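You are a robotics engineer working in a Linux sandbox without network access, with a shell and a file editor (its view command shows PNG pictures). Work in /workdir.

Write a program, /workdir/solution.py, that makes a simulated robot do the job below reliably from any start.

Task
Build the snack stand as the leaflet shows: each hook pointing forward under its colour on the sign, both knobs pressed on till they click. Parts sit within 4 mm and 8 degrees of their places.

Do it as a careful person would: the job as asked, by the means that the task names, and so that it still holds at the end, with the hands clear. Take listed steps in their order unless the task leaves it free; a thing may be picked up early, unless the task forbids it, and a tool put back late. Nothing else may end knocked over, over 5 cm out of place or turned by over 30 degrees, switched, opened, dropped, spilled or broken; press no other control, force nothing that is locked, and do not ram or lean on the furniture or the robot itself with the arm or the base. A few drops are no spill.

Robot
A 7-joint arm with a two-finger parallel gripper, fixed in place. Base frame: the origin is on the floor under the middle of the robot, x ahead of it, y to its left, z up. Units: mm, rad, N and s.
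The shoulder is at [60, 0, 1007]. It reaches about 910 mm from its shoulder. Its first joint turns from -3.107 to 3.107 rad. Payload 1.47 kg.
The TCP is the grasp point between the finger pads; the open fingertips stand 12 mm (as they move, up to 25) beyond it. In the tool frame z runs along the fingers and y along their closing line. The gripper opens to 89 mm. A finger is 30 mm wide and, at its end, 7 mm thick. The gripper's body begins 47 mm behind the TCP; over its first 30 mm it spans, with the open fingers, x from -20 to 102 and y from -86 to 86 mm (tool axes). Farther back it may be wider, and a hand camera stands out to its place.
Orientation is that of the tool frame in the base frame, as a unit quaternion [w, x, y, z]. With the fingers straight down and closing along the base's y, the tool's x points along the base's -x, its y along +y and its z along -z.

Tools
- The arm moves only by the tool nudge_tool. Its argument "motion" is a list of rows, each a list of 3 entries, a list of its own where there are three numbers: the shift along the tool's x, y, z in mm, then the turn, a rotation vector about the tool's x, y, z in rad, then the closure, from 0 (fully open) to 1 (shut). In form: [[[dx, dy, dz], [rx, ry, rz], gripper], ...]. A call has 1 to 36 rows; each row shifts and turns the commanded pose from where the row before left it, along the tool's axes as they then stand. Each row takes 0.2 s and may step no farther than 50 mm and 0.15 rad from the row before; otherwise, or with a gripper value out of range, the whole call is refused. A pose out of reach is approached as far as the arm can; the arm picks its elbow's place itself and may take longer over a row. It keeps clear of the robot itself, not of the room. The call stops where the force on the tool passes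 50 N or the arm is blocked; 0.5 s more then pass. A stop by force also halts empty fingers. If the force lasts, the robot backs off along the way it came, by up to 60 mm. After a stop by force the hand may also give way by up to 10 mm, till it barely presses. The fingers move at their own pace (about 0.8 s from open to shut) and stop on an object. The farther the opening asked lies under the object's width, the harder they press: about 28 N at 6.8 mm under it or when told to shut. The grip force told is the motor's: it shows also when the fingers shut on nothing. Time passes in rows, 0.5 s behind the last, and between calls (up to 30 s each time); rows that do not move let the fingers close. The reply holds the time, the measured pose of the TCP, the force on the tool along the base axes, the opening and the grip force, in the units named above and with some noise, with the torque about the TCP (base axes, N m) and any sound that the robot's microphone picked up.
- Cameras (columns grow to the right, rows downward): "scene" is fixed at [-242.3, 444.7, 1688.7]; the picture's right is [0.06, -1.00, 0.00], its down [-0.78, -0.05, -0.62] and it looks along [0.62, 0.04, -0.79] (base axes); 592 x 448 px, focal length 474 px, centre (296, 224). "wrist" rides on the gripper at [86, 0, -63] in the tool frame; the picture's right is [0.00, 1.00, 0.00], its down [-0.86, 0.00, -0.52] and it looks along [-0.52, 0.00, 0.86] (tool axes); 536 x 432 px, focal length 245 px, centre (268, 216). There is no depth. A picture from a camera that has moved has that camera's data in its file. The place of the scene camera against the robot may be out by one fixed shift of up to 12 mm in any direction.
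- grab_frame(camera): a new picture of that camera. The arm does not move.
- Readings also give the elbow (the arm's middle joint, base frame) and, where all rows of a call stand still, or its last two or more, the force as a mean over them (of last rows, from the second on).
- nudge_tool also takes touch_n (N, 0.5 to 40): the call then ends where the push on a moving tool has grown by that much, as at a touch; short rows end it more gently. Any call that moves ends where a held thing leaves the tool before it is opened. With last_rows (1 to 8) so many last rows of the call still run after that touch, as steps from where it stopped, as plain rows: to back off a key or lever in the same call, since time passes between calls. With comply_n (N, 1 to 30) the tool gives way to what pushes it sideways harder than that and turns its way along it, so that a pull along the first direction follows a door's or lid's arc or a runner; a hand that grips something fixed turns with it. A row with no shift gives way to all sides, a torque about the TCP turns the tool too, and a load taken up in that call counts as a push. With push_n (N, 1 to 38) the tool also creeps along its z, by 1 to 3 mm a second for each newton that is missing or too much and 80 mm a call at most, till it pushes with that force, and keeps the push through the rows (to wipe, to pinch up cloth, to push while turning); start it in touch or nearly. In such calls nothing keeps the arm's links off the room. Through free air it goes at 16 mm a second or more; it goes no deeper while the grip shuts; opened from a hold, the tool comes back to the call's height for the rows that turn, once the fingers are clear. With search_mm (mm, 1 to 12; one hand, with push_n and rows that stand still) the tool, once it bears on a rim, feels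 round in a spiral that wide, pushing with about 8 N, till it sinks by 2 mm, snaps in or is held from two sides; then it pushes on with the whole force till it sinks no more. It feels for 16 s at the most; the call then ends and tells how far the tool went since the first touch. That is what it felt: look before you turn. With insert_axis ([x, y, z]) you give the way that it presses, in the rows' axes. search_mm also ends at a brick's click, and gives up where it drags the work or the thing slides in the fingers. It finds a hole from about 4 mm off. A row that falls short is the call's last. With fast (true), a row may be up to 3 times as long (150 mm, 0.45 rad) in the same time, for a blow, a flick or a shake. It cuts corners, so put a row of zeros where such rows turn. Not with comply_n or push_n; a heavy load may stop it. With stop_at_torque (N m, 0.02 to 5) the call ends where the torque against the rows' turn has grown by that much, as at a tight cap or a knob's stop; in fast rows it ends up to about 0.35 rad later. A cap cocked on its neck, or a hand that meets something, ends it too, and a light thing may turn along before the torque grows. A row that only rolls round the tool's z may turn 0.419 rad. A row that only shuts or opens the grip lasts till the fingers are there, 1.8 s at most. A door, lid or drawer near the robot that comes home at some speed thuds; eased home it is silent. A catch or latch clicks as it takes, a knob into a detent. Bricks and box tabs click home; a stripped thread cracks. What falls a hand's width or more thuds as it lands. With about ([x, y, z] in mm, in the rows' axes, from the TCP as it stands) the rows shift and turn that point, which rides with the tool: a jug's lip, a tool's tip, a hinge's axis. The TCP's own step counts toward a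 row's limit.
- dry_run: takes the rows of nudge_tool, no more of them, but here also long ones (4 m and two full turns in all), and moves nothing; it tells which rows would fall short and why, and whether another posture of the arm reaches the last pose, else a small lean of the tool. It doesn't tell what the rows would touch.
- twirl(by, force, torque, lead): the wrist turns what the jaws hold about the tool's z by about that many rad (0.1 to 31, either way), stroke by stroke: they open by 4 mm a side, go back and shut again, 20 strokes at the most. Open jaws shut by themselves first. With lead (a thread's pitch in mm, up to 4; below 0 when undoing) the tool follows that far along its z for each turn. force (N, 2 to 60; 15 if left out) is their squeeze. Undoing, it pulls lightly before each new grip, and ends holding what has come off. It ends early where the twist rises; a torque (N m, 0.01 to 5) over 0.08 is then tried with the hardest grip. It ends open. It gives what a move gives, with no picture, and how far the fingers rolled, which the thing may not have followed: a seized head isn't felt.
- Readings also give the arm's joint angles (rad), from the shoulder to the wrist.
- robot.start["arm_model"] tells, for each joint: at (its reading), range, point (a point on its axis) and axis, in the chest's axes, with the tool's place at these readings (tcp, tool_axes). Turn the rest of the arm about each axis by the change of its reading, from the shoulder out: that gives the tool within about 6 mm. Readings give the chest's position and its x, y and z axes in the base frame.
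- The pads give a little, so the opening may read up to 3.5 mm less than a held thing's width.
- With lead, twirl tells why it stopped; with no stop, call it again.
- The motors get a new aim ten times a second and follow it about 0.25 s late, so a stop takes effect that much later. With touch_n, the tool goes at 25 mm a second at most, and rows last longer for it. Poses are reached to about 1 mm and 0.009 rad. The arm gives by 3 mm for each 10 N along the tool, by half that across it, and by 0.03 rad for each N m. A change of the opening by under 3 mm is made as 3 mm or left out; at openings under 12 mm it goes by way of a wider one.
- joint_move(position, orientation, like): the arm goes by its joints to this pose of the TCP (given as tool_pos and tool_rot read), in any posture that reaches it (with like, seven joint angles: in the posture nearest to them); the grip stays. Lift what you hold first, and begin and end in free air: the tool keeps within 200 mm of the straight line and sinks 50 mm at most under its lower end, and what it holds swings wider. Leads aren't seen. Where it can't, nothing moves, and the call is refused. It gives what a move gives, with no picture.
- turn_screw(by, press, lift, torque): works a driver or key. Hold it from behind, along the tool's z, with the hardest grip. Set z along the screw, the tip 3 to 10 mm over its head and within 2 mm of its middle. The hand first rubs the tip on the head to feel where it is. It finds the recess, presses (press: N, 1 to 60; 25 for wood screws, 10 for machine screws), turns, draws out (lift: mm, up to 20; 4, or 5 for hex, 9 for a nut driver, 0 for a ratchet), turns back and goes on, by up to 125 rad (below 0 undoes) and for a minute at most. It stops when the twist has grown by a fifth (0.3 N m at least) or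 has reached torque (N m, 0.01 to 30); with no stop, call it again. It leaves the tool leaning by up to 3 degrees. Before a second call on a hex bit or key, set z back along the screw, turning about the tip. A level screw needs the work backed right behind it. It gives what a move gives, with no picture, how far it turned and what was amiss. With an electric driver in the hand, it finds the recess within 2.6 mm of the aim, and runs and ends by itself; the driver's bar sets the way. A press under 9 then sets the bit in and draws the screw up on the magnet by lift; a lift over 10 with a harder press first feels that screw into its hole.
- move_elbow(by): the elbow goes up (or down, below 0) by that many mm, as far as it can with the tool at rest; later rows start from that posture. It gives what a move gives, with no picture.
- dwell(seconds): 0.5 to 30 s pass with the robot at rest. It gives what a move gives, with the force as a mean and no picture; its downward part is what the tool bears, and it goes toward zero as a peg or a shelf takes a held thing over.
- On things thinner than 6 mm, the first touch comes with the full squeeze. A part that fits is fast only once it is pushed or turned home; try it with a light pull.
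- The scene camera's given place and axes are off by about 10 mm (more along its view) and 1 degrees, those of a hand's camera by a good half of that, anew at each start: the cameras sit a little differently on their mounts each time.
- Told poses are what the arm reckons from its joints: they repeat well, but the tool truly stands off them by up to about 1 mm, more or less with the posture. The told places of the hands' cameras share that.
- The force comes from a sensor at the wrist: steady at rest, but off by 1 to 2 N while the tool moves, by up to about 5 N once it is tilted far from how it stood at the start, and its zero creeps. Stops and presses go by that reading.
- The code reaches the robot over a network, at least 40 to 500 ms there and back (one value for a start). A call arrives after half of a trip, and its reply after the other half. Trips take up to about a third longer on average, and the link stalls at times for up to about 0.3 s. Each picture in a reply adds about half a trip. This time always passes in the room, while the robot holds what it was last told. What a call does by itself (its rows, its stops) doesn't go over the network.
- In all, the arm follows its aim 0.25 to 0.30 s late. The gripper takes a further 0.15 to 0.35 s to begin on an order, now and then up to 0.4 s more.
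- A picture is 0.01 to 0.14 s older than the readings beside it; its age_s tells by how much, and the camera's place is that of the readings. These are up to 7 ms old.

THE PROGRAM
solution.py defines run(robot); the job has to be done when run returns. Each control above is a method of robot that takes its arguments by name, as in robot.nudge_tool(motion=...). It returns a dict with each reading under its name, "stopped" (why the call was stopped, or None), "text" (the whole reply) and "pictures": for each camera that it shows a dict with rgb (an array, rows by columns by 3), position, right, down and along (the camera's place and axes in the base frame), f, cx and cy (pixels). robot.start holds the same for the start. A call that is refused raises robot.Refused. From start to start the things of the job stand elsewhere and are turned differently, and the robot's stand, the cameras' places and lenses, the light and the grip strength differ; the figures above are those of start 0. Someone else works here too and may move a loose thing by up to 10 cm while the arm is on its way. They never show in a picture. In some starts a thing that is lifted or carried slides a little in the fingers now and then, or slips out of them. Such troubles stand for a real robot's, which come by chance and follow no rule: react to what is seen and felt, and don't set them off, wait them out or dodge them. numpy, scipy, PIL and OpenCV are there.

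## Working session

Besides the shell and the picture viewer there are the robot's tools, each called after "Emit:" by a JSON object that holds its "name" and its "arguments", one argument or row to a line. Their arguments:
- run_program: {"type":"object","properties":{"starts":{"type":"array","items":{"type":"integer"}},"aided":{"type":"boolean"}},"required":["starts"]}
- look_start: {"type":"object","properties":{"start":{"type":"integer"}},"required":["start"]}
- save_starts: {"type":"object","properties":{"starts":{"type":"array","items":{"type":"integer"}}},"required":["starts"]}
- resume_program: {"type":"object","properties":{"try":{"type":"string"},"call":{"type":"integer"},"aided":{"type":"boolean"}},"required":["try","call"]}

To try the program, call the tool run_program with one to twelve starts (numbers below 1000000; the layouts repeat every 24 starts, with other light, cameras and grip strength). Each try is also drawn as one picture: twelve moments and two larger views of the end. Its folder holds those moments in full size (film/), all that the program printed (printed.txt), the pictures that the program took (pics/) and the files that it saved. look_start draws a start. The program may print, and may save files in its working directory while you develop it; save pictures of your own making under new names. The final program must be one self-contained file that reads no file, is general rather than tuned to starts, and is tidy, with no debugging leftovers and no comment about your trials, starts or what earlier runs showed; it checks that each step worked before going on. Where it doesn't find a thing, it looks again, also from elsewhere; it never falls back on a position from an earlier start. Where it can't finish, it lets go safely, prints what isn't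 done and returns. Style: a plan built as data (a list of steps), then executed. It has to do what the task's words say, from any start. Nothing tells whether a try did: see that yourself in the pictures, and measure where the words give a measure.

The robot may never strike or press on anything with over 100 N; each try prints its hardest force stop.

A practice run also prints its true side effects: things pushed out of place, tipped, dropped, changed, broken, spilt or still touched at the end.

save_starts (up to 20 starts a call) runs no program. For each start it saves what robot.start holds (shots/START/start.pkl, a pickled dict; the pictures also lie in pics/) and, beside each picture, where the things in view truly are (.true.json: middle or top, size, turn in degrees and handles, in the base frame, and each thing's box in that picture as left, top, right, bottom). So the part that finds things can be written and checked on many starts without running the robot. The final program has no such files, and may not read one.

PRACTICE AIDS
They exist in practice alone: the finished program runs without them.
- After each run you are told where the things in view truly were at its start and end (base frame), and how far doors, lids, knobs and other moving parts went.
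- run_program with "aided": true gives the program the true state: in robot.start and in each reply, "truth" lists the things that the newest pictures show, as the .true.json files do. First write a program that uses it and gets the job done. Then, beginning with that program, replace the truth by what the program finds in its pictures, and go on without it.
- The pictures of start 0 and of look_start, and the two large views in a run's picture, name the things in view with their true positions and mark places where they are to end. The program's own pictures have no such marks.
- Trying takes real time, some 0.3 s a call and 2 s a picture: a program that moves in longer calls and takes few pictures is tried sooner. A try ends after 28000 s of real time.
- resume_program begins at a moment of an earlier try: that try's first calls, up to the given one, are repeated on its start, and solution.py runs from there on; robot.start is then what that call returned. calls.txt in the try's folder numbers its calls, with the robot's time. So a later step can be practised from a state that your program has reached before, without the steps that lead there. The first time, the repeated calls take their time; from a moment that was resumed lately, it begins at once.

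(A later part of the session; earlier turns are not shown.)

```bash
cd /workdir; python3 -c "
import pickle,numpy as np,cv2,json
for i in range(24):
    s=pickle.load(open(f'shots/{i}/start.pkl','rb'))
    t=json.load(open(f'shots/{i}/pics/000_scene.true.json'))['things']
    print(i,s['tool_pos'],s['tool_rot'],s['chest position'],s['joint angles'])
    for x in t: print('    ',x['name'],x['centre'],x['size'],x['yaw'],x['tilt'],x['foot_top_z'],{k:v for k,v in x.items() if k not in('name','centre','size','yaw','tilt','foot_top_z','box')})
ims=[]
for i in range(12,24):
    s=pickle.load(open(f'shots/{i}/start.pkl','rb'))
    ims.append(s['pictures']['scene']['rgb'][:,:,::-1])
for j in range(2):
    cv2.imwrite(f'v/m{j}.png',np.vstack([np.hstack(ims[j*6+r*3:j*6+r*3+3]) for r in range(2)]))
"
```

```text
0 [463.1, 0.0, 1012.3] [0.0, 0.0, 1.0, 0.0] [0.1, -0.1, 1007.1] [1.121, -0.473, -0.948, 2.154, -0.394, 1.3, -2.8]
     stand post [633.0, 350.0, 880.0] [16.0, 16.0, 263.0] -45.0 0 [749.0, 1012.0] {}
     stand post [696.0, 287.0, 880.0] [16.0, 16.0, 263.0] -45.0 0 [749.0, 1012.0] {}
     packet hook [636.0, 155.0, 778.0] [22.0, 111.0, 31.0] -45.0 2 [760.0, 795.0] {}
     packet hook [523.0, 268.0, 778.0] [22.0, 111.0, 31.0] -45.0 2 [760.0, 795.0] {}
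     packet hook [579.0, 212.0, 778.0] [22.0, 111.0, 31.0] -45.0 2 [760.0, 795.0] {}
     hook rail [127.0, 655.0, 760.0] [268.0, 17.0, 22.0] 147.0 0 [749.0, 771.0] {}
     snack sign [226.0, 686.0, 784.0] [268.0, 17.0, 70.0] -45.0 0 [749.0, 819.0] {}
     end knob [414.0, 334.0, 760.0] [23.0, 23.0, 28.0] 53.0 90 [749.0, 772.0] {}
     end knob [453.0, 292.0, 760.0] [23.0, 23.0, 28.0] 58.0 90 [749.0, 772.0] {}
1 [380.7, 93.2, 1098.6] [0.0, 0.0, 1.0, 0.0] [-0.1, -0.1, 1007.2] [1.178, -0.641, -0.613, 2.103, -0.353, 1.585, -2.482]
     stand post [668.0, 315.0, 880.0] [16.0, 16.0, 263.0] -45.0 0 [749.0, 1012.0] {}
     stand post [732.0, 251.0, 880.0] [16.0, 16.0, 263.0] -45.0 0 [749.0, 1012.0] {}
     packet hook [671.0, 120.0, 778.0] [22.0, 111.0, 31.0] -45.0 2 [760.0, 795.0] {}
     packet hook [558.0, 233.0, 778.0] [22.0, 111.0, 31.0] -45.0 2 [760.0, 795.0] {}
     packet hook [614.0, 176.0, 778.0] [22.0, 111.0, 31.0] -45.0 2 [760.0, 795.0] {}
     hook rail [124.0, 586.0, 760.0] [268.0, 17.0, 22.0] 137.0 0 [749.0, 771.0] {}
     snack sign [262.0, 651.0, 784.0] [268.0, 17.0, 70.0] -45.0 0 [749.0, 819.0] {}
     end knob [325.0, 300.0, 760.0] [23.0, 23.0, 28.0] -129.0 90 [749.0, 772.0] {}
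     end knob [396.0, 255.0, 760.0] [23.0, 23.0, 28.0] -150.0 90 [749.0, 772.0] {}
2 [378.2, 88.6, 1117.4] [0.0, 0.001, 1.0, 0.0] [0.0, 0.2, 1007.0] [1.489, -0.794, -0.733, 2.028, -0.504, 1.738, -2.307]
     stand post [545.0, -300.0, 880.0] [16.0, 16.0, 263.0] -90.0 0 [749.0, 1012.0] {}
     stand post [545.0, -390.0, 880.0] [16.0, 16.0, 263.0] -90.0 0 [749.0, 1012.0] {}
     packet hook [409.0, -440.0, 778.0] [22.0, 111.0, 31.0] -90.0 2 [760.0, 795.0] {}
     packet hook [409.0, -280.0, 778.0] [22.0, 111.0, 31.0] -90.0 2 [760.0, 795.0] {}
     packet hook [409.0, -360.0, 778.0] [22.0, 111.0, 31.0] -90.0 2 [760.0, 795.0] {}
     hook rail [312.0, 268.0, 760.0] [268.0, 17.0, 22.0] 94.0 0 [749.0, 771.0] {}
     snack sign [495.0, 225.0, 784.0] [268.0, 17.0, 70.0] -90.0 0 [749.0, 819.0] {}
     end knob [311.0, 2.0, 760.0] [23.0, 23.0, 28.0] 5.0 90 [749.0, 772.0] {}
     end knob [276.0, -258.0, 760.0] [23.0, 23.0, 28.0] 148.0 90 [749.0, 772.0] {}
     grey work board [435.0, -70.0, 761.0] [880.0, 320.0, 43.0] -90.0 0 [740.0, 783.0] {}
     stand foot [492.0, -70.0, 768.0] [290.0, 145.0, 38.0] -90.0 0 [749.0, 787.0] {}
3 [174.7, 310.4, 1031.0] [-0.001, -0.001, 1.0, -0.002] [0.2, -0.1, 1007.0] [1.192, -0.503, 0.019, 2.327, 0.01, 1.321, -1.937]
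     stand post [633.0, 279.0, 880.0] [16.0, 16.0, 263.0] -45.0 0 [749.0, 1012.0] {}
     stand post [696.0, 216.0, 880.0] [16.0, 16.0, 263.0] -45.0 0 [749.0, 1012.0] {}
     packet hook [636.0, 84.0, 778.0] [22.0, 111.0, 31.0] -45.0 2 [760.0, 795.0] {}
     packet hook [523.0, 197.0, 778.0] [22.0, 111.0, 31.0] -45.0 2 [760.0, 795.0] {}
     packet hook [579.0, 141.0, 778.0] [22.0, 111.0, 31.0] -45.0 2 [760.0, 795.0] {}
     hook rail [225.0, 669.0, 760.0] [268.0, 17.0, 22.0] -43.0 0 [749.0, 771.0] {}
     snack sign [226.0, 615.0, 784.0] [268.0, 17.0, 70.0] -45.0 0 [749.0, 819.0] {}
     end knob [405.0, 201.0, 760.0] [23.0, 23.0, 28.0] -22.0 90 [749.0, 772.0] {}
     end knob [391.0, 256.0, 760.0] [23.0, 23.0, 28.0] -105.0 90 [749.0, 772.0] {}
     grey work board [392.0, 364.0, 761.0] [880.0, 320.0, 43.0] -45.0 0 [740.0, 783.0] {}
     stand foot [433.0, 405.0, 768.0] [290.0, 145.0, 38.0] -45.0 0 [749.0, 787.0] {}
4 [250.0, 349.4, 1089.6] [-0.001, -0.001, 1.0, 0.0] [-0.1, 0.0, 1007.0] [1.072, -0.271, 0.0, 1.97, 0.002, 1.443, -2.072]
     stand post [668.0, 315.0, 880.0] [16.0, 16.0, 263.0] -45.0 0 [749.0, 1012.0] {}
     stand post [732.0, 251.0, 880.0] [16.0, 16.0, 263.0] -45.0 0 [749.0, 1012.0] {}
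     packet hook [671.0, 120.0, 778.0] [22.0, 111.0, 31.0] -45.0 2 [760.0, 795.0] {}
     packet hook [558.0, 233.0, 778.0] [22.0, 111.0, 31.0] -45.0 2 [760.0, 795.0] {}
     packet hook [615.0, 176.0, 778.0] [22.0, 111.0, 31.0] -45.0 2 [760.0, 795.0] {}
     hook rail [198.0, 610.0, 760.0] [268.0, 17.0, 22.0] 147.0 0 [749.0, 771.0] {}
     snack sign [262.0, 651.0, 784.0] [268.0, 17.0, 70.0] -45.0 0 [749.0, 819.0] {}
     end knob [343.0, 298.0, 760.0] [23.0, 23.0, 28.0] 7.0 90 [749.0, 772.0] {}
     end knob [386.0, 257.0, 760.0] [23.0, 23.0, 28.0] 93.0 90 [749.0, 772.0] {}
     grey work board [428.0, 400.0, 761.0] [880.0, 320.0, 43.0] -45.0 0 [740.0, 783.0] {}
     stand foot [468.0, 440.0, 768.0] [290.0, 145.0, 38.0] -45.0 0 [749.0, 787.0] {}
5 [401.3, -128.8, 1081.9] [0.001, 0.001, 1.0, 0.0] [0.2, -0.1, 1007.1] [-1.702, -0.796, 0.881, 2.047, 0.588, 1.653, 2.199]
     stand post [668.0, 244.0, 880.0] [16.0, 16.0, 263.0] -45.0 0 [749.0, 1012.0] {}
     stand post [732.0, 180.0, 880.0] [16.0, 16.0, 263.0] -45.0 0 [749.0, 1012.0] {}
     packet hook [671.0, 49.0, 778.0] [22.0, 111.0, 31.0] -45.0 2 [760.0, 795.0] {}
     packet hook [558.0, 162.0, 778.0] [22.0, 111.0, 31.0] -45.0 2 [760.0, 795.0] {}
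     packet hook [615.0, 106.0, 778.0] [22.0, 111.0, 31.0] -45.0 2 [760.0, 795.0] {}
     hook rail [170.0, 488.0, 760.0] [268.0, 17.0, 22.0] -45.0 0 [749.0, 771.0] {}
     snack sign [262.0, 580.0, 784.0] [268.0, 17.0, 70.0] -45.0 0 [749.0, 819.0] {}
     end knob [338.0, 245.0, 760.0] [23.0, 23.0, 28.0] 170.0 90 [749.0, 772.0] {}
     end knob [411.0, 84.0, 754.0] [23.0, 23.0, 28.0] -82.0 131 [733.0, 776.0] {}
6 [380.3, 93.5, 1103.9] [0.0, -0.001, 1.0, 0.0] [-0.2, 0.1, 1006.9] [1.176, -0.635, -0.609, 2.086, -0.346, 1.599, -2.487]
     stand post [633.0, 279.0, 880.0] [16.0, 16.0, 263.0] -45.0 0 [749.0, 1012.0] {}
     stand post [696.0, 216.0, 880.0] [16.0, 16.0, 263.0] -45.0 0 [749.0, 1012.0] {}
     packet hook [636.0, 84.0, 778.0] [22.0, 111.0, 31.0] -45.0 2 [760.0, 795.0] {}
     packet hook [523.0, 197.0, 778.0] [22.0, 111.0, 31.0] -45.0 2 [760.0, 795.0] {}
     packet hook [579.0, 141.0, 778.0] [22.0, 111.0, 31.0] -45.0 2 [760.0, 795.0] {}
     hook rail [134.0, 523.0, 760.0] [268.0, 17.0, 22.0] -45.0 0 [749.0, 771.0] {}
     snack sign [226.0, 615.0, 784.0] [268.0, 17.0, 70.0] -45.0 0 [749.0, 819.0] {}
     end knob [212.0, 325.0, 760.0] [23.0, 23.0, 28.0] 179.0 90 [747.0, 774.0] {}
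     end knob [370.0, 196.0, 761.0] [23.0, 23.0, 28.0] 84.0 90 [747.0, 774.0] {}
7 [447.9, 100.4, 1047.7] [0.001, 0.0, 1.0, 0.0] [-0.0, 0.1, 1007.1] [1.569, -0.632, -1.004, 2.056, -0.525, 1.473, -2.419]
     stand post [633.0, 279.0, 880.0] [16.0, 16.0, 263.0] -45.0 0 [749.0, 1012.0] {}
     stand post [696.0, 216.0, 880.0] [16.0, 16.0, 263.0] -45.0 0 [749.0, 1012.0] {}
     packet hook [636.0, 84.0, 778.0] [22.0, 111.0, 31.0] -45.0 3 [760.0, 796.0] {}
     packet hook [523.0, 197.0, 778.0] [22.0, 111.0, 31.0] -45.0 2 [760.0, 795.0] {}
     packet hook [579.0, 141.0, 778.0] [22.0, 111.0, 31.0] -45.0 3 [759.0, 796.0] {}
     hook rail [92.0, 595.0, 760.0] [268.0, 17.0, 22.0] -23.0 0 [749.0, 771.0] {}
     snack sign [226.0, 615.0, 784.0] [268.0, 17.0, 70.0] -45.0 0 [749.0, 819.0] {}
     end knob [376.0, 277.0, 760.0] [23.0, 23.0, 28.0] -40.0 90 [749.0, 772.0] {}
     end knob [192.0, 355.0, 760.0] [23.0, 23.0, 28.0] 23.0 90 [749.0, 772.0] {}
     grey work board [392.0, 364.0, 761.0] [880.0, 320.0, 43.0] -45.0 0 [740.0, 783.0] {}
     stand foot [433.0, 405.0, 768.0] [290.0, 145.0, 38.0] -45.0 0 [749.0, 787.0] {}
8 [385.3, -12.2, 1085.6] [0.0, -0.001, 1.0, -0.001] [-0.1, 0.0, 1007.0] [-1.532, -1.079, 0.796, 2.11, 0.716, 1.861, 2.302]
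     stand post [562.0, 350.0, 880.0] [16.0, 16.0, 263.0] -45.0 0 [749.0, 1012.0] {}
     stand post [626.0, 287.0, 880.0] [16.0, 16.0, 263.0] -45.0 0 [749.0, 1012.0] {}
     packet hook [565.0, 155.0, 778.0] [22.0, 111.0, 31.0] -45.0 2 [760.0, 795.0] {}
     packet hook [452.0, 268.0, 778.0] [22.0, 111.0, 31.0] -45.0 2 [760.0, 795.0] {}
     packet hook [508.0, 212.0, 778.0] [22.0, 111.0, 31.0] -45.0 2 [760.0, 795.0] {}
     hook rail [68.0, 583.0, 760.0] [268.0, 17.0, 22.0] -72.0 0 [749.0, 771.0] {}
     snack sign [155.0, 686.0, 784.0] [268.0, 17.0, 70.0] -45.0 0 [749.0, 819.0] {}
     end knob [344.0, 320.0, 760.0] [23.0, 23.0, 28.0] 62.0 90 [749.0, 772.0] {}
     end knob [368.0, 274.0, 760.0] [23.0, 23.0, 28.0] 50.0 90 [749.0, 772.0] {}
9 [429.4, 317.7, 1043.3] [0.0, 0.0, 1.0, 0.0] [0.1, 0.1, 1006.9] [0.675, 0.026, 0.035, 1.791, -0.002, 1.325, -2.431]
     stand post [633.0, 350.0, 880.0] [16.0, 16.0, 263.0] -45.0 0 [749.0, 1012.0] {}
     stand post [697.0, 286.0, 880.0] [16.0, 16.0, 263.0] -45.0 0 [749.0, 1012.0] {}
     packet hook [636.0, 155.0, 778.0] [22.0, 111.0, 31.0] -45.0 2 [760.0, 795.0] {}
     packet hook [523.0, 268.0, 778.0] [22.0, 111.0, 31.0] -45.0 2 [760.0, 795.0] {}
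     packet hook [579.0, 211.0, 778.0] [22.0, 111.0, 31.0] -45.0 2 [760.0, 795.0] {}
     hook rail [123.0, 679.0, 760.0] [268.0, 17.0, 22.0] -33.0 0 [749.0, 771.0] {}
     snack sign [226.0, 686.0, 784.0] [268.0, 17.0, 70.0] -45.0 0 [749.0, 819.0] {}
     end knob [196.0, 436.0, 760.0] [23.0, 23.0, 28.0] -165.0 90 [749.0, 772.0] {}
     end knob [349.0, 282.0, 760.0] [23.0, 23.0, 28.0] -117.0 90 [749.0, 772.0] {}
     grey work board [392.0, 435.0, 761.0] [880.0, 320.0, 43.0] -45.0 0 [740.0, 783.0] {}
     stand foot [433.0, 476.0, 768.0] [290.0, 145.0, 38.0] -45.0 0 [749.0, 787.0] {}
10 [204.2, 436.6, 1082.2] [0.0, 0.0, 1.0, 0.0] [-0.0, -0.0, 1007.0] [1.206, -0.063, 0.044, 1.782, 0.003, 1.422, -1.892]
     stand post [668.0, 315.0, 880.0] [16.0, 16.0, 263.0] -45.0 0 [749.0, 1012.0] {}
     stand post [732.0, 251.0, 880.0] [16.0, 16.0, 263.0] -45.0 0 [749.0, 1012.0] {}
     packet hook [671.0, 120.0, 778.0] [22.0, 111.0, 31.0] -45.0 3 [759.0, 796.0] {}
     packet hook [558.0, 233.0, 778.0] [22.0, 111.0, 31.0] -45.0 3 [760.0, 796.0] {}
     packet hook [614.0, 176.0, 778.0] [22.0, 111.0, 31.0] -45.0 3 [760.0, 796.0] {}
     hook rail [110.0, 565.0, 760.0] [268.0, 17.0, 22.0] 155.0 0 [749.0, 771.0] {}
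     snack sign [262.0, 651.0, 784.0] [268.0, 17.0, 70.0] -45.0 0 [749.0, 819.0] {}
     end knob [435.0, 320.0, 760.0] [23.0, 23.0, 28.0] -31.0 90 [749.0, 772.0] {}
     end knob [273.0, 385.0, 760.0] [23.0, 23.0, 28.0] 115.0 90 [749.0, 772.0] {}
     grey work board [428.0, 400.0, 761.0] [880.0, 320.0, 43.0] -45.0 0 [740.0, 783.0] {}
     stand foot [468.0, 440.0, 768.0] [290.0, 145.0, 38.0] -45.0 0 [749.0, 787.0] {}
11 [373.7, 117.1, 1093.5] [0.0, -0.001, 1.0, 0.0] [-0.1, 0.0, 1006.9] [1.211, -0.625, -0.595, 2.119, -0.333, 1.56, -2.431]
     stand post [668.0, 315.0, 880.0] [16.0, 16.0, 263.0] -45.0 0 [749.0, 1012.0] {}
     stand post [732.0, 251.0, 880.0] [16.0, 16.0, 263.0] -45.0 0 [749.0, 1012.0] {}
     packet hook [671.0, 120.0, 778.0] [22.0, 111.0, 31.0] -45.0 2 [760.0, 795.0] {}
     packet hook [558.0, 233.0, 778.0] [22.0, 111.0, 31.0] -45.0 2 [760.0, 795.0] {}
     packet hook [615.0, 176.0, 778.0] [22.0, 111.0, 31.0] -45.0 2 [760.0, 795.0] {}
     hook rail [87.0, 555.0, 760.0] [268.0, 17.0, 22.0] -52.0 0 [749.0, 771.0] {}
     snack sign [262.0, 651.0, 784.0] [268.0, 17.0, 70.0] -45.0 0 [749.0, 819.0] {}
     end knob [490.0, 180.0, 760.0] [23.0, 23.0, 28.0] -65.0 90 [749.0, 772.0] {}
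     end knob [556.0, 172.0, 760.0] [23.0, 23.0, 28.0] -31.0 90 [749.0, 772.0] {}
12 [366.3, -320.9, 1020.8] [0.0, 0.0, 1.0, 0.0] [-0.1, -0.1, 1007.0] [-0.799, -0.115, -0.01, 2.012, -0.002, 1.244, 2.334]
     stand post [595.0, -250.0, 880.0] [16.0, 16.0, 263.0] -90.0 0 [749.0, 1012.0] {}
     stand post [595.0, -340.0, 880.0] [16.0, 16.0, 263.0] -90.0 0 [749.0, 1012.0] {}
     packet hook [459.0, -390.0, 778.0] [22.0, 111.0, 31.0] -90.0 2 [760.0, 795.0] {}
     packet hook [459.0, -230.0, 778.0] [22.0, 111.0, 31.0] -90.0 2 [760.0, 795.0] {}
     packet hook [459.0, -310.0, 778.0] [22.0, 111.0, 31.0] -90.0 2 [760.0, 795.0] {}
     hook rail [360.0, 303.0, 760.0] [268.0, 17.0, 22.0] -105.0 0 [749.0, 771.0] {}
     snack sign [545.0, 275.0, 784.0] [268.0, 17.0, 70.0] -90.0 0 [749.0, 819.0] {}
     end knob [333.0, 97.0, 760.0] [23.0, 23.0, 28.0] -107.0 90 [749.0, 772.0] {}
     end knob [352.0, -61.0, 760.0] [23.0, 23.0, 28.0] 161.0 90 [749.0, 772.0] {}
     grey work board [485.0, -20.0, 761.0] [880.0, 320.0, 43.0] -90.0 0 [740.0, 783.0] {}
     stand foot [543.0, -20.0, 768.0] [290.0, 145.0, 38.0] -90.0 0 [749.0, 787.0] {}
13 [389.6, 42.2, 1084.7] [0.002, 0.001, 1.0, 0.001] [-0.1, 0.1, 1006.7] [1.326, -0.827, -0.759, 2.133, -0.534, 1.658, -2.44]
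     stand post [668.0, 315.0, 880.0] [16.0, 16.0, 263.0] -45.0 0 [749.0, 1012.0] {}
     stand post [732.0, 251.0, 880.0] [16.0, 16.0, 263.0] -45.0 0 [749.0, 1012.0] {}
     packet hook [671.0, 120.0, 778.0] [22.0, 111.0, 31.0] -45.0 2 [760.0, 795.0] {}
     packet hook [558.0, 233.0, 778.0] [22.0, 111.0, 31.0] -45.0 2 [760.0, 795.0] {}
     packet hook [615.0, 176.0, 778.0] [22.0, 111.0, 31.0] -45.0 2 [760.0, 795.0] {}
     hook rail [193.0, 629.0, 760.0] [268.0, 17.0, 22.0] 143.0 0 [749.0, 771.0] {}
     snack sign [262.0, 651.0, 784.0] [268.0, 17.0, 70.0] -45.0 0 [749.0, 819.0] {}
     end knob [438.0, 237.0, 760.0] [23.0, 23.0, 28.0] 140.0 90 [749.0, 772.0] {}
     end knob [457.0, 188.0, 760.0] [23.0, 23.0, 28.0] 38.0 90 [749.0, 772.0] {}
14 [174.8, 323.4, 1051.0] [0.0, 0.001, 1.0, 0.0] [-0.0, -0.1, 1007.0] [1.159, -0.464, 0.056, 2.241, 0.026, 1.363, -1.936]
     stand post [704.0, 279.0, 880.0] [16.0, 16.0, 263.0] -45.0 0 [749.0, 1012.0] {}
     stand post [767.0, 216.0, 880.0] [16.0, 16.0, 263.0] -45.0 0 [749.0, 1012.0] {}
     packet hook [706.0, 84.0, 778.0] [22.0, 111.0, 31.0] -45.0 2 [760.0, 795.0] {}
     packet hook [593.0, 197.0, 778.0] [22.0, 111.0, 31.0] -45.0 2 [760.0, 795.0] {}
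     packet hook [650.0, 141.0, 778.0] [22.0, 111.0, 31.0] -45.0 2 [760.0, 795.0] {}
     hook rail [197.0, 629.0, 760.0] [268.0, 17.0, 22.0] -55.0 0 [749.0, 771.0] {}
     snack sign [297.0, 615.0, 784.0] [268.0, 17.0, 70.0] -45.0 0 [749.0, 819.0] {}
     end knob [448.0, 159.0, 760.0] [23.0, 23.0, 28.0] 153.0 90 [749.0, 772.0] {}
     end knob [282.0, 394.0, 760.0] [23.0, 23.0, 28.0] 163.0 90 [749.0, 772.0] {}
     grey work board [463.0, 364.0, 761.0] [880.0, 320.0, 43.0] -45.0 0 [740.0, 783.0] {}
15 [410.4, 57.9, 1044.4] [0.0, 0.0, 1.0, 0.0] [0.0, -0.2, 1006.9] [1.433, -0.824, -0.881, 2.183, -0.602, 1.56, -2.391]
     stand post [633.0, 279.0, 880.0] [16.0, 16.0, 263.0] -45.0 0 [749.0, 1012.0] {}
     stand post [696.0, 216.0, 880.0] [16.0, 16.0, 263.0] -45.0 0 [749.0, 1012.0] {}
     packet hook [636.0, 84.0, 778.0] [22.0, 111.0, 31.0] -45.0 2 [760.0, 795.0] {}
     packet hook [523.0, 197.0, 778.0] [22.0, 111.0, 31.0] -45.0 2 [760.0, 795.0] {}
     packet hook [579.0, 141.0, 778.0] [22.0, 111.0, 31.0] -45.0 2 [760.0, 795.0] {}
     hook rail [130.0, 542.0, 760.0] [268.0, 17.0, 22.0] -25.0 0 [749.0, 771.0] {}
     snack sign [226.0, 615.0, 784.0] [268.0, 17.0, 70.0] -45.0 0 [749.0, 819.0] {}
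     end knob [350.0, 265.0, 760.0] [23.0, 23.0, 28.0] -105.0 90 [749.0, 772.0] {}
     end knob [223.0, 374.0, 760.0] [23.0, 23.0, 28.0] -80.0 90 [749.0, 772.0] {}
     grey work board [392.0, 364.0, 761.0] [880.0, 320.0, 43.0] -45.0 0 [740.0, 783.0] {}
16 [303.6, 339.8, 1083.0] [0.0, 0.0, 1.0, 0.001] [0.2, 0.1, 1007.1] [0.941, -0.206, 0.007, 1.927, 0.002, 1.419, -2.194]
     stand post [597.0, 315.0, 880.0] [16.0, 16.0, 263.0] -45.0 0 [749.0, 1012.0] {}
     stand post [661.0, 251.0, 880.0] [16.0, 16.0, 263.0] -45.0 0 [749.0, 1012.0] {}
     packet hook [600.0, 120.0, 778.0] [22.0, 111.0, 31.0] -45.0 2 [760.0, 795.0] {}
     packet hook [487.0, 233.0, 778.0] [22.0, 111.0, 31.0] -45.0 2 [760.0, 795.0] {}
     packet hook [544.0, 176.0, 778.0] [22.0, 111.0, 31.0] -45.0 2 [760.0, 795.0] {}
     hook rail [90.0, 617.0, 760.0] [268.0, 17.0, 22.0] -55.0 0 [749.0, 771.0] {}
     snack sign [191.0, 651.0, 784.0] [268.0, 17.0, 70.0] -45.0 0 [749.0, 819.0] {}
     end knob [215.0, 391.0, 760.0] [23.0, 23.0, 28.0] -70.0 90 [749.0, 772.0] {}
     end knob [372.0, 210.0, 760.0] [23.0, 23.0, 28.0] 70.0 90 [749.0, 772.0] {}
     grey work board [357.0, 400.0, 761.0] [880.0, 320.0, 43.0] -45.0 0 [740.0, 783.0] {}
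     stand foot [398.0, 440.0, 768.0] [290.0, 145.0, 38.0] -45.0 0 [749.0, 787.0] {}
17 [364.8, 96.7, 1089.8] [-0.001, 0.001, 1.0, -0.001] [-0.2, -0.1, 1007.2] [1.066, -0.646, -0.522, 2.166, -0.305, 1.559, -2.498]
     stand post [597.0, 315.0, 880.0] [16.0, 16.0, 263.0] -45.0 0 [749.0, 1012.0] {}
     stand post [661.0, 251.0, 880.0] [16.0, 16.0, 263.0] -45.0 0 [749.0, 1012.0] {}
     packet hook [600.0, 120.0, 778.0] [22.0, 111.0, 31.0] -45.0 2 [760.0, 795.0] {}
     packet hook [487.0, 233.0, 778.0] [22.0, 111.0, 31.0] -45.0 2 [760.0, 795.0] {}
     packet hook [544.0, 176.0, 778.0] [22.0, 111.0, 31.0] -45.0 2 [760.0, 795.0] {}
     hook rail [5.0, 558.0, 760.0] [268.0, 17.0, 22.0] -35.0 0 [749.0, 771.0] {}
     snack sign [191.0, 651.0, 784.0] [268.0, 17.0, 70.0] -45.0 0 [749.0, 819.0] {}
     end knob [358.0, 195.0, 760.0] [23.0, 23.0, 28.0] -169.0 90 [749.0, 772.0] {}
     end knob [424.0, 586.0, 751.0] [23.0, 23.0, 28.0] 27.0 90 [740.0, 763.0] {}
18 [467.6, 243.1, 1028.4] [0.0, 0.0, 1.0, 0.0] [-0.0, -0.3, 1006.8] [0.513, -0.014, 0.024, 1.88, 0.0, 1.276, -2.604]
     stand post [527.0, 315.0, 880.0] [16.0, 16.0, 263.0] -45.0 0 [749.0, 1012.0] {}
     stand post [590.0, 251.0, 880.0] [16.0, 16.0, 263.0] -45.0 0 [749.0, 1012.0] {}
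     packet hook [530.0, 120.0, 778.0] [22.0, 111.0, 31.0] -45.0 2 [760.0, 795.0] {}
     packet hook [417.0, 233.0, 778.0] [22.0, 111.0, 31.0] -45.0 2 [760.0, 795.0] {}
     packet hook [473.0, 176.0, 778.0] [22.0, 111.0, 31.0] -45.0 2 [760.0, 795.0] {}
     hook rail [-11.0, 513.0, 760.0] [268.0, 17.0, 22.0] -46.0 0 [749.0, 771.0] {}
     snack sign [120.0, 651.0, 784.0] [268.0, 17.0, 70.0] -45.0 0 [749.0, 819.0] {}
     end knob [294.0, 182.0, 760.0] [23.0, 23.0, 28.0] 102.0 90 [749.0, 772.0] {}
     end knob [352.0, 166.0, 760.0] [23.0, 23.0, 28.0] -9.0 90 [749.0, 772.0] {}
     grey work board [286.0, 400.0, 761.0] [880.0, 320.0, 43.0] -45.0 0 [740.0, 783.0] {}
     stand foot [327.0, 440.0, 768.0] [290.0, 145.0, 38.0] -45.0 0 [749.0, 787.0] {}
19 [299.8, -322.8, 1052.7] [0.0, 0.0, 1.0, 0.0] [0.2, 0.0, 1006.9] [-0.892, -0.262, -0.035, 2.066, -0.009, 1.337, 2.218]
     stand post [545.0, -150.0, 880.0] [16.0, 16.0, 263.0] -90.0 0 [749.0, 1012.0] {}
     stand post [545.0, -240.0, 880.0] [16.0, 16.0, 263.0] -90.0 0 [749.0, 1012.0] {}
     packet hook [409.0, -290.0, 778.0] [22.0, 111.0, 31.0] -90.0 2 [760.0, 795.0] {}
     packet hook [409.0, -130.0, 778.0] [22.0, 111.0, 31.0] -90.0 2 [760.0, 795.0] {}
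     packet hook [409.0, -210.0, 778.0] [22.0, 111.0, 31.0] -90.0 2 [760.0, 795.0] {}
     hook rail [327.0, 408.0, 760.0] [268.0, 17.0, 22.0] -87.0 0 [749.0, 771.0] {}
     snack sign [495.0, 375.0, 784.0] [268.0, 17.0, 70.0] -90.0 0 [749.0, 819.0] {}
     end knob [307.0, 192.0, 760.0] [23.0, 23.0, 28.0] 51.0 90 [749.0, 772.0] {}
     end knob [291.0, -89.0, 760.0] [23.0, 23.0, 28.0] 91.0 90 [749.0, 772.0] {}
20 [376.6, 105.0, 1086.3] [-0.001, 0.001, 1.0, -0.001] [-0.2, 0.0, 1006.8] [1.196, -0.641, -0.611, 2.142, -0.351, 1.552, -2.449]
     stand post [668.0, 315.0, 880.0] [16.0, 16.0, 263.0] -45.0 0 [749.0, 1012.0] {}
     stand post [732.0, 251.0, 880.0] [16.0, 16.0, 263.0] -45.0 0 [749.0, 1012.0] {}
     packet hook [671.0, 120.0, 778.0] [22.0, 111.0, 31.0] -45.0 2 [760.0, 795.0] {}
     packet hook [558.0, 233.0, 778.0] [22.0, 111.0, 31.0] -45.0 2 [760.0, 795.0] {}
     packet hook [615.0, 176.0, 778.0] [22.0, 111.0, 31.0] -45.0 2 [760.0, 795.0] {}
     hook rail [105.0, 571.0, 760.0] [268.0, 17.0, 22.0] 164.0 0 [749.0, 771.0] {}
     snack sign [262.0, 651.0, 784.0] [268.0, 17.0, 70.0] -45.0 0 [749.0, 819.0] {}
     end knob [485.0, 224.0, 760.0] [23.0, 23.0, 28.0] -152.0 90 [749.0, 772.0] {}
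     end knob [526.0, 138.0, 760.0] [23.0, 23.0, 28.0] 23.0 90 [749.0, 772.0] {}
21 [390.7, -25.7, 1100.1] [-0.001, 0.0, 1.0, 0.0] [-0.0, 0.0, 1006.9] [1.22, -0.869, -0.773, 2.072, -0.572, 1.742, -2.594]
     stand post [668.0, 315.0, 880.0] [16.0, 16.0, 263.0] -45.0 0 [749.0, 1012.0] {}
     stand post [732.0, 251.0, 880.0] [16.0, 16.0, 263.0] -45.0 0 [749.0, 1012.0] {}
     packet hook [671.0, 120.0, 778.0] [22.0, 111.0, 31.0] -45.0 2 [760.0, 795.0] {}
     packet hook [558.0, 233.0, 778.0] [22.0, 111.0, 31.0] -45.0 2 [760.0, 795.0] {}
     packet hook [615.0, 176.0, 778.0] [22.0, 111.0, 31.0] -45.0 2 [760.0, 795.0] {}
     hook rail [155.0, 559.0, 760.0] [268.0, 17.0, 22.0] -98.0 0 [749.0, 771.0] {}
     snack sign [262.0, 651.0, 784.0] [268.0, 17.0, 70.0] -45.0 0 [749.0, 819.0] {}
     end knob [439.0, 262.0, 760.0] [23.0, 23.0, 28.0] -49.0 90 [749.0, 772.0] {}
     end knob [485.0, 216.0, 760.0] [23.0, 23.0, 28.0] -132.0 90 [749.0, 772.0] {}
22 [228.0, 411.2, 1097.6] [0.0, -0.001, 1.0, 0.0] [-0.0, 0.0, 1007.2] [1.164, -0.112, 0.017, 1.791, 0.002, 1.464, -1.962]
     stand post [633.0, 279.0, 880.0] [16.0, 16.0, 263.0] -45.0 0 [749.0, 1012.0] {}
     stand post [696.0, 216.0, 880.0] [16.0, 16.0, 263.0] -45.0 0 [749.0, 1012.0] {}
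     packet hook [636.0, 84.0, 778.0] [22.0, 111.0, 31.0] -45.0 2 [760.0, 795.0] {}
     packet hook [523.0, 197.0, 778.0] [22.0, 111.0, 31.0] -45.0 2 [760.0, 795.0] {}
     packet hook [579.0, 141.0, 778.0] [22.0, 111.0, 31.0] -45.0 2 [760.0, 795.0] {}
     hook rail [206.0, 688.0, 760.0] [268.0, 17.0, 22.0] 133.0 0 [749.0, 771.0] {}
     snack sign [226.0, 615.0, 784.0] [268.0, 17.0, 70.0] -45.0 0 [749.0, 819.0] {}
     end knob [312.0, 270.0, 760.0] [23.0, 23.0, 28.0] -32.0 90 [749.0, 772.0] {}
     end knob [102.0, 390.0, 752.0] [23.0, 23.0, 28.0] -143.0 90 [738.0, 765.0] {}
     grey work board [392.0, 364.0, 761.0] [880.0, 320.0, 43.0] -45.0 0 [740.0, 783.0] {}
     stand foot [433.0, 405.0, 768.0] [290.0, 145.0, 38.0] -45.0 0 [749.0, 787.0] {}
23 [404.3, 56.0, 1097.2] [0.0, 0.001, 1.0, 0.0] [-0.1, 0.1, 1007.1] [1.433, -0.791, -0.81, 2.046, -0.545, 1.686, -2.412]
     stand post [545.0, -100.0, 880.0] [16.0, 16.0, 263.0] -90.0 0 [749.0, 1012.0] {}
     stand post [545.0, -190.0, 880.0] [16.0, 16.0, 263.0] -90.0 0 [749.0, 1012.0] {}
     packet hook [409.0, -240.0, 778.0] [22.0, 111.0, 31.0] -90.0 3 [759.0, 796.0] {}
     packet hook [409.0, -80.0, 778.0] [22.0, 111.0, 31.0] -90.0 2 [760.0, 795.0] {}
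     packet hook [409.0, -160.0, 778.0] [22.0, 111.0, 31.0] -90.0 2 [760.0, 795.0] {}
     hook rail [343.0, 391.0, 760.0] [268.0, 17.0, 22.0] -109.0 0 [749.0, 771.0] {}
     snack sign [495.0, 425.0, 784.0] [268.0, 17.0, 70.0] -90.0 0 [749.0, 819.0] {}
     end knob [318.0, -53.0, 760.0] [23.0, 23.0, 28.0] -92.0 90 [749.0, 772.0] {}
     end knob [324.0, 15.0, 760.0] [23.0, 23.0, 28.0] 117.0 90 [749.0, 772.0] {}
     grey work board [435.0, 130.0, 761.0] [880.0, 320.0, 43.0] -90.0 0 [740.0, 783.0] {}
     stand foot [493.0, 130.0, 768.0] [290.0, 145.0, 38.0] -90.0 0 [749.0, 787.0] {}
```

View /workdir/v/m0.png

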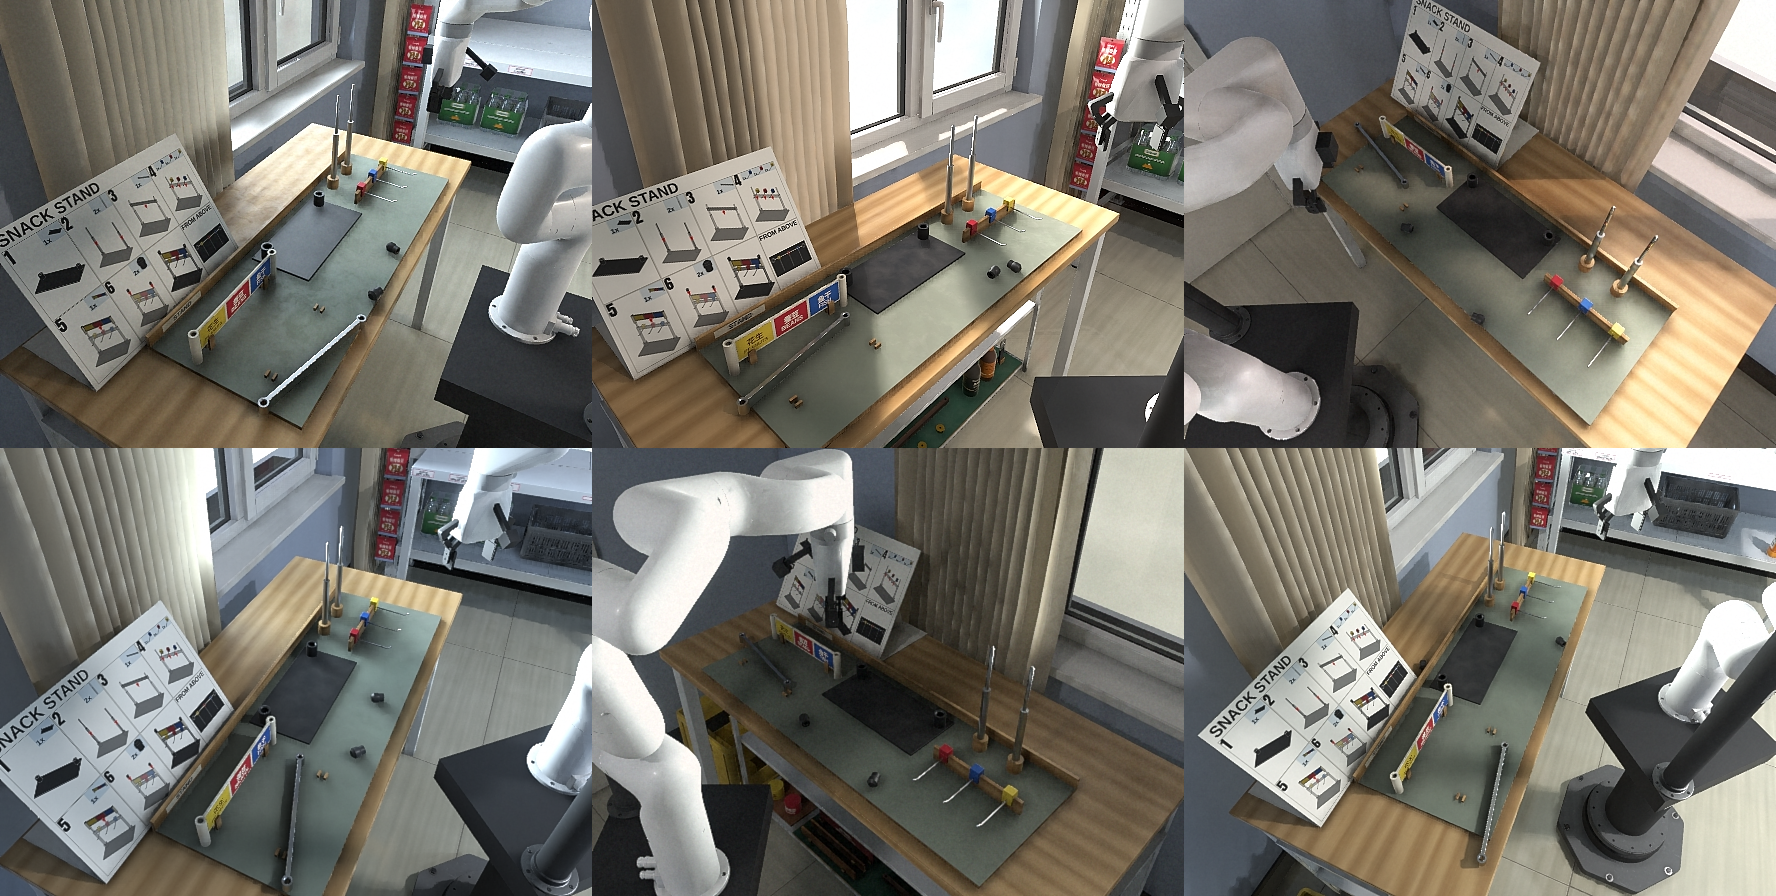

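View /workdir/v/m1.png

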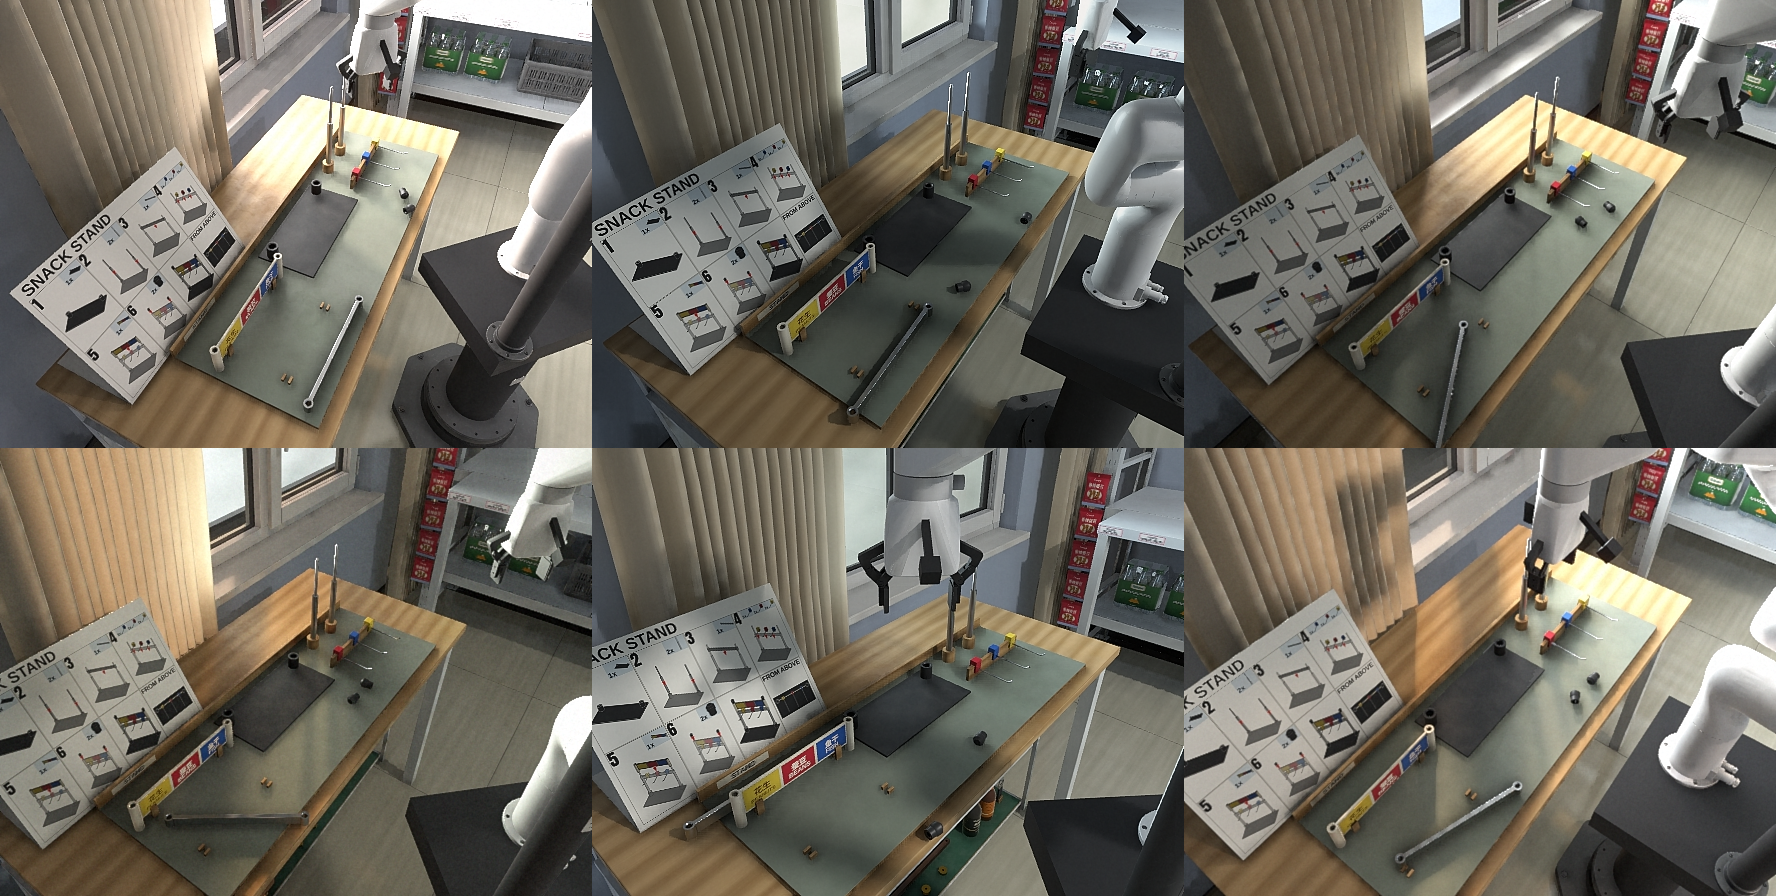

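Emit:
{"name": "look_start", "arguments": {
  "start": 3
}}

```text
time_s: 0.0
tool_pos: [174.7, 310.4, 1031.0]
tool_rot: [-0.001, -0.001, 1.0, -0.002]
ft_force: [0.0, 0.0, 0.0]
moment: [0.0, 0.0, 0.0]
opening: 88.8
finger_force: 0.1
joint angles: [1.192, -0.503, 0.019, 2.327, 0.01, 1.321, -1.937]
elbow: [23.8, -88.0, 1289.0]
chest position: [0.2, -0.1, 1007.0]
chest axes: [[1.0, 0.0002, 0.0], [-0.0002, 1.0, 0.0], [0.0, 0.0, 1.0]]
pictures: runs/003_start3/pics/000_scene.png, runs/003_start3/pics/000_wrist.png
```

View /workdir/runs/003_start3/pics/000_scene.png

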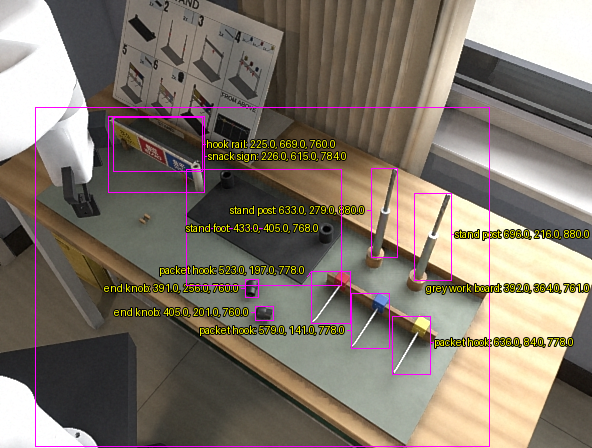

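```bash
cd /workdir; python3 -c "
import pickle,numpy as np,cv2,json
ims=[]
for i in range(24):
    s=pickle.load(open(f'shots/{i}/start.pkl','rb'))
    ims.append(s['pictures']['wrist']['rgb'][:,:,::-1])
sel=[2,3,4,9,10,12,14,16,18,19,22,23]
cv2.imwrite(f'v/m0.png',np.vstack([np.hstack([ims[k] for k in sel[r*4:r*4+4]]) for r in range(3)]))
"
```

```text
(no output)
```

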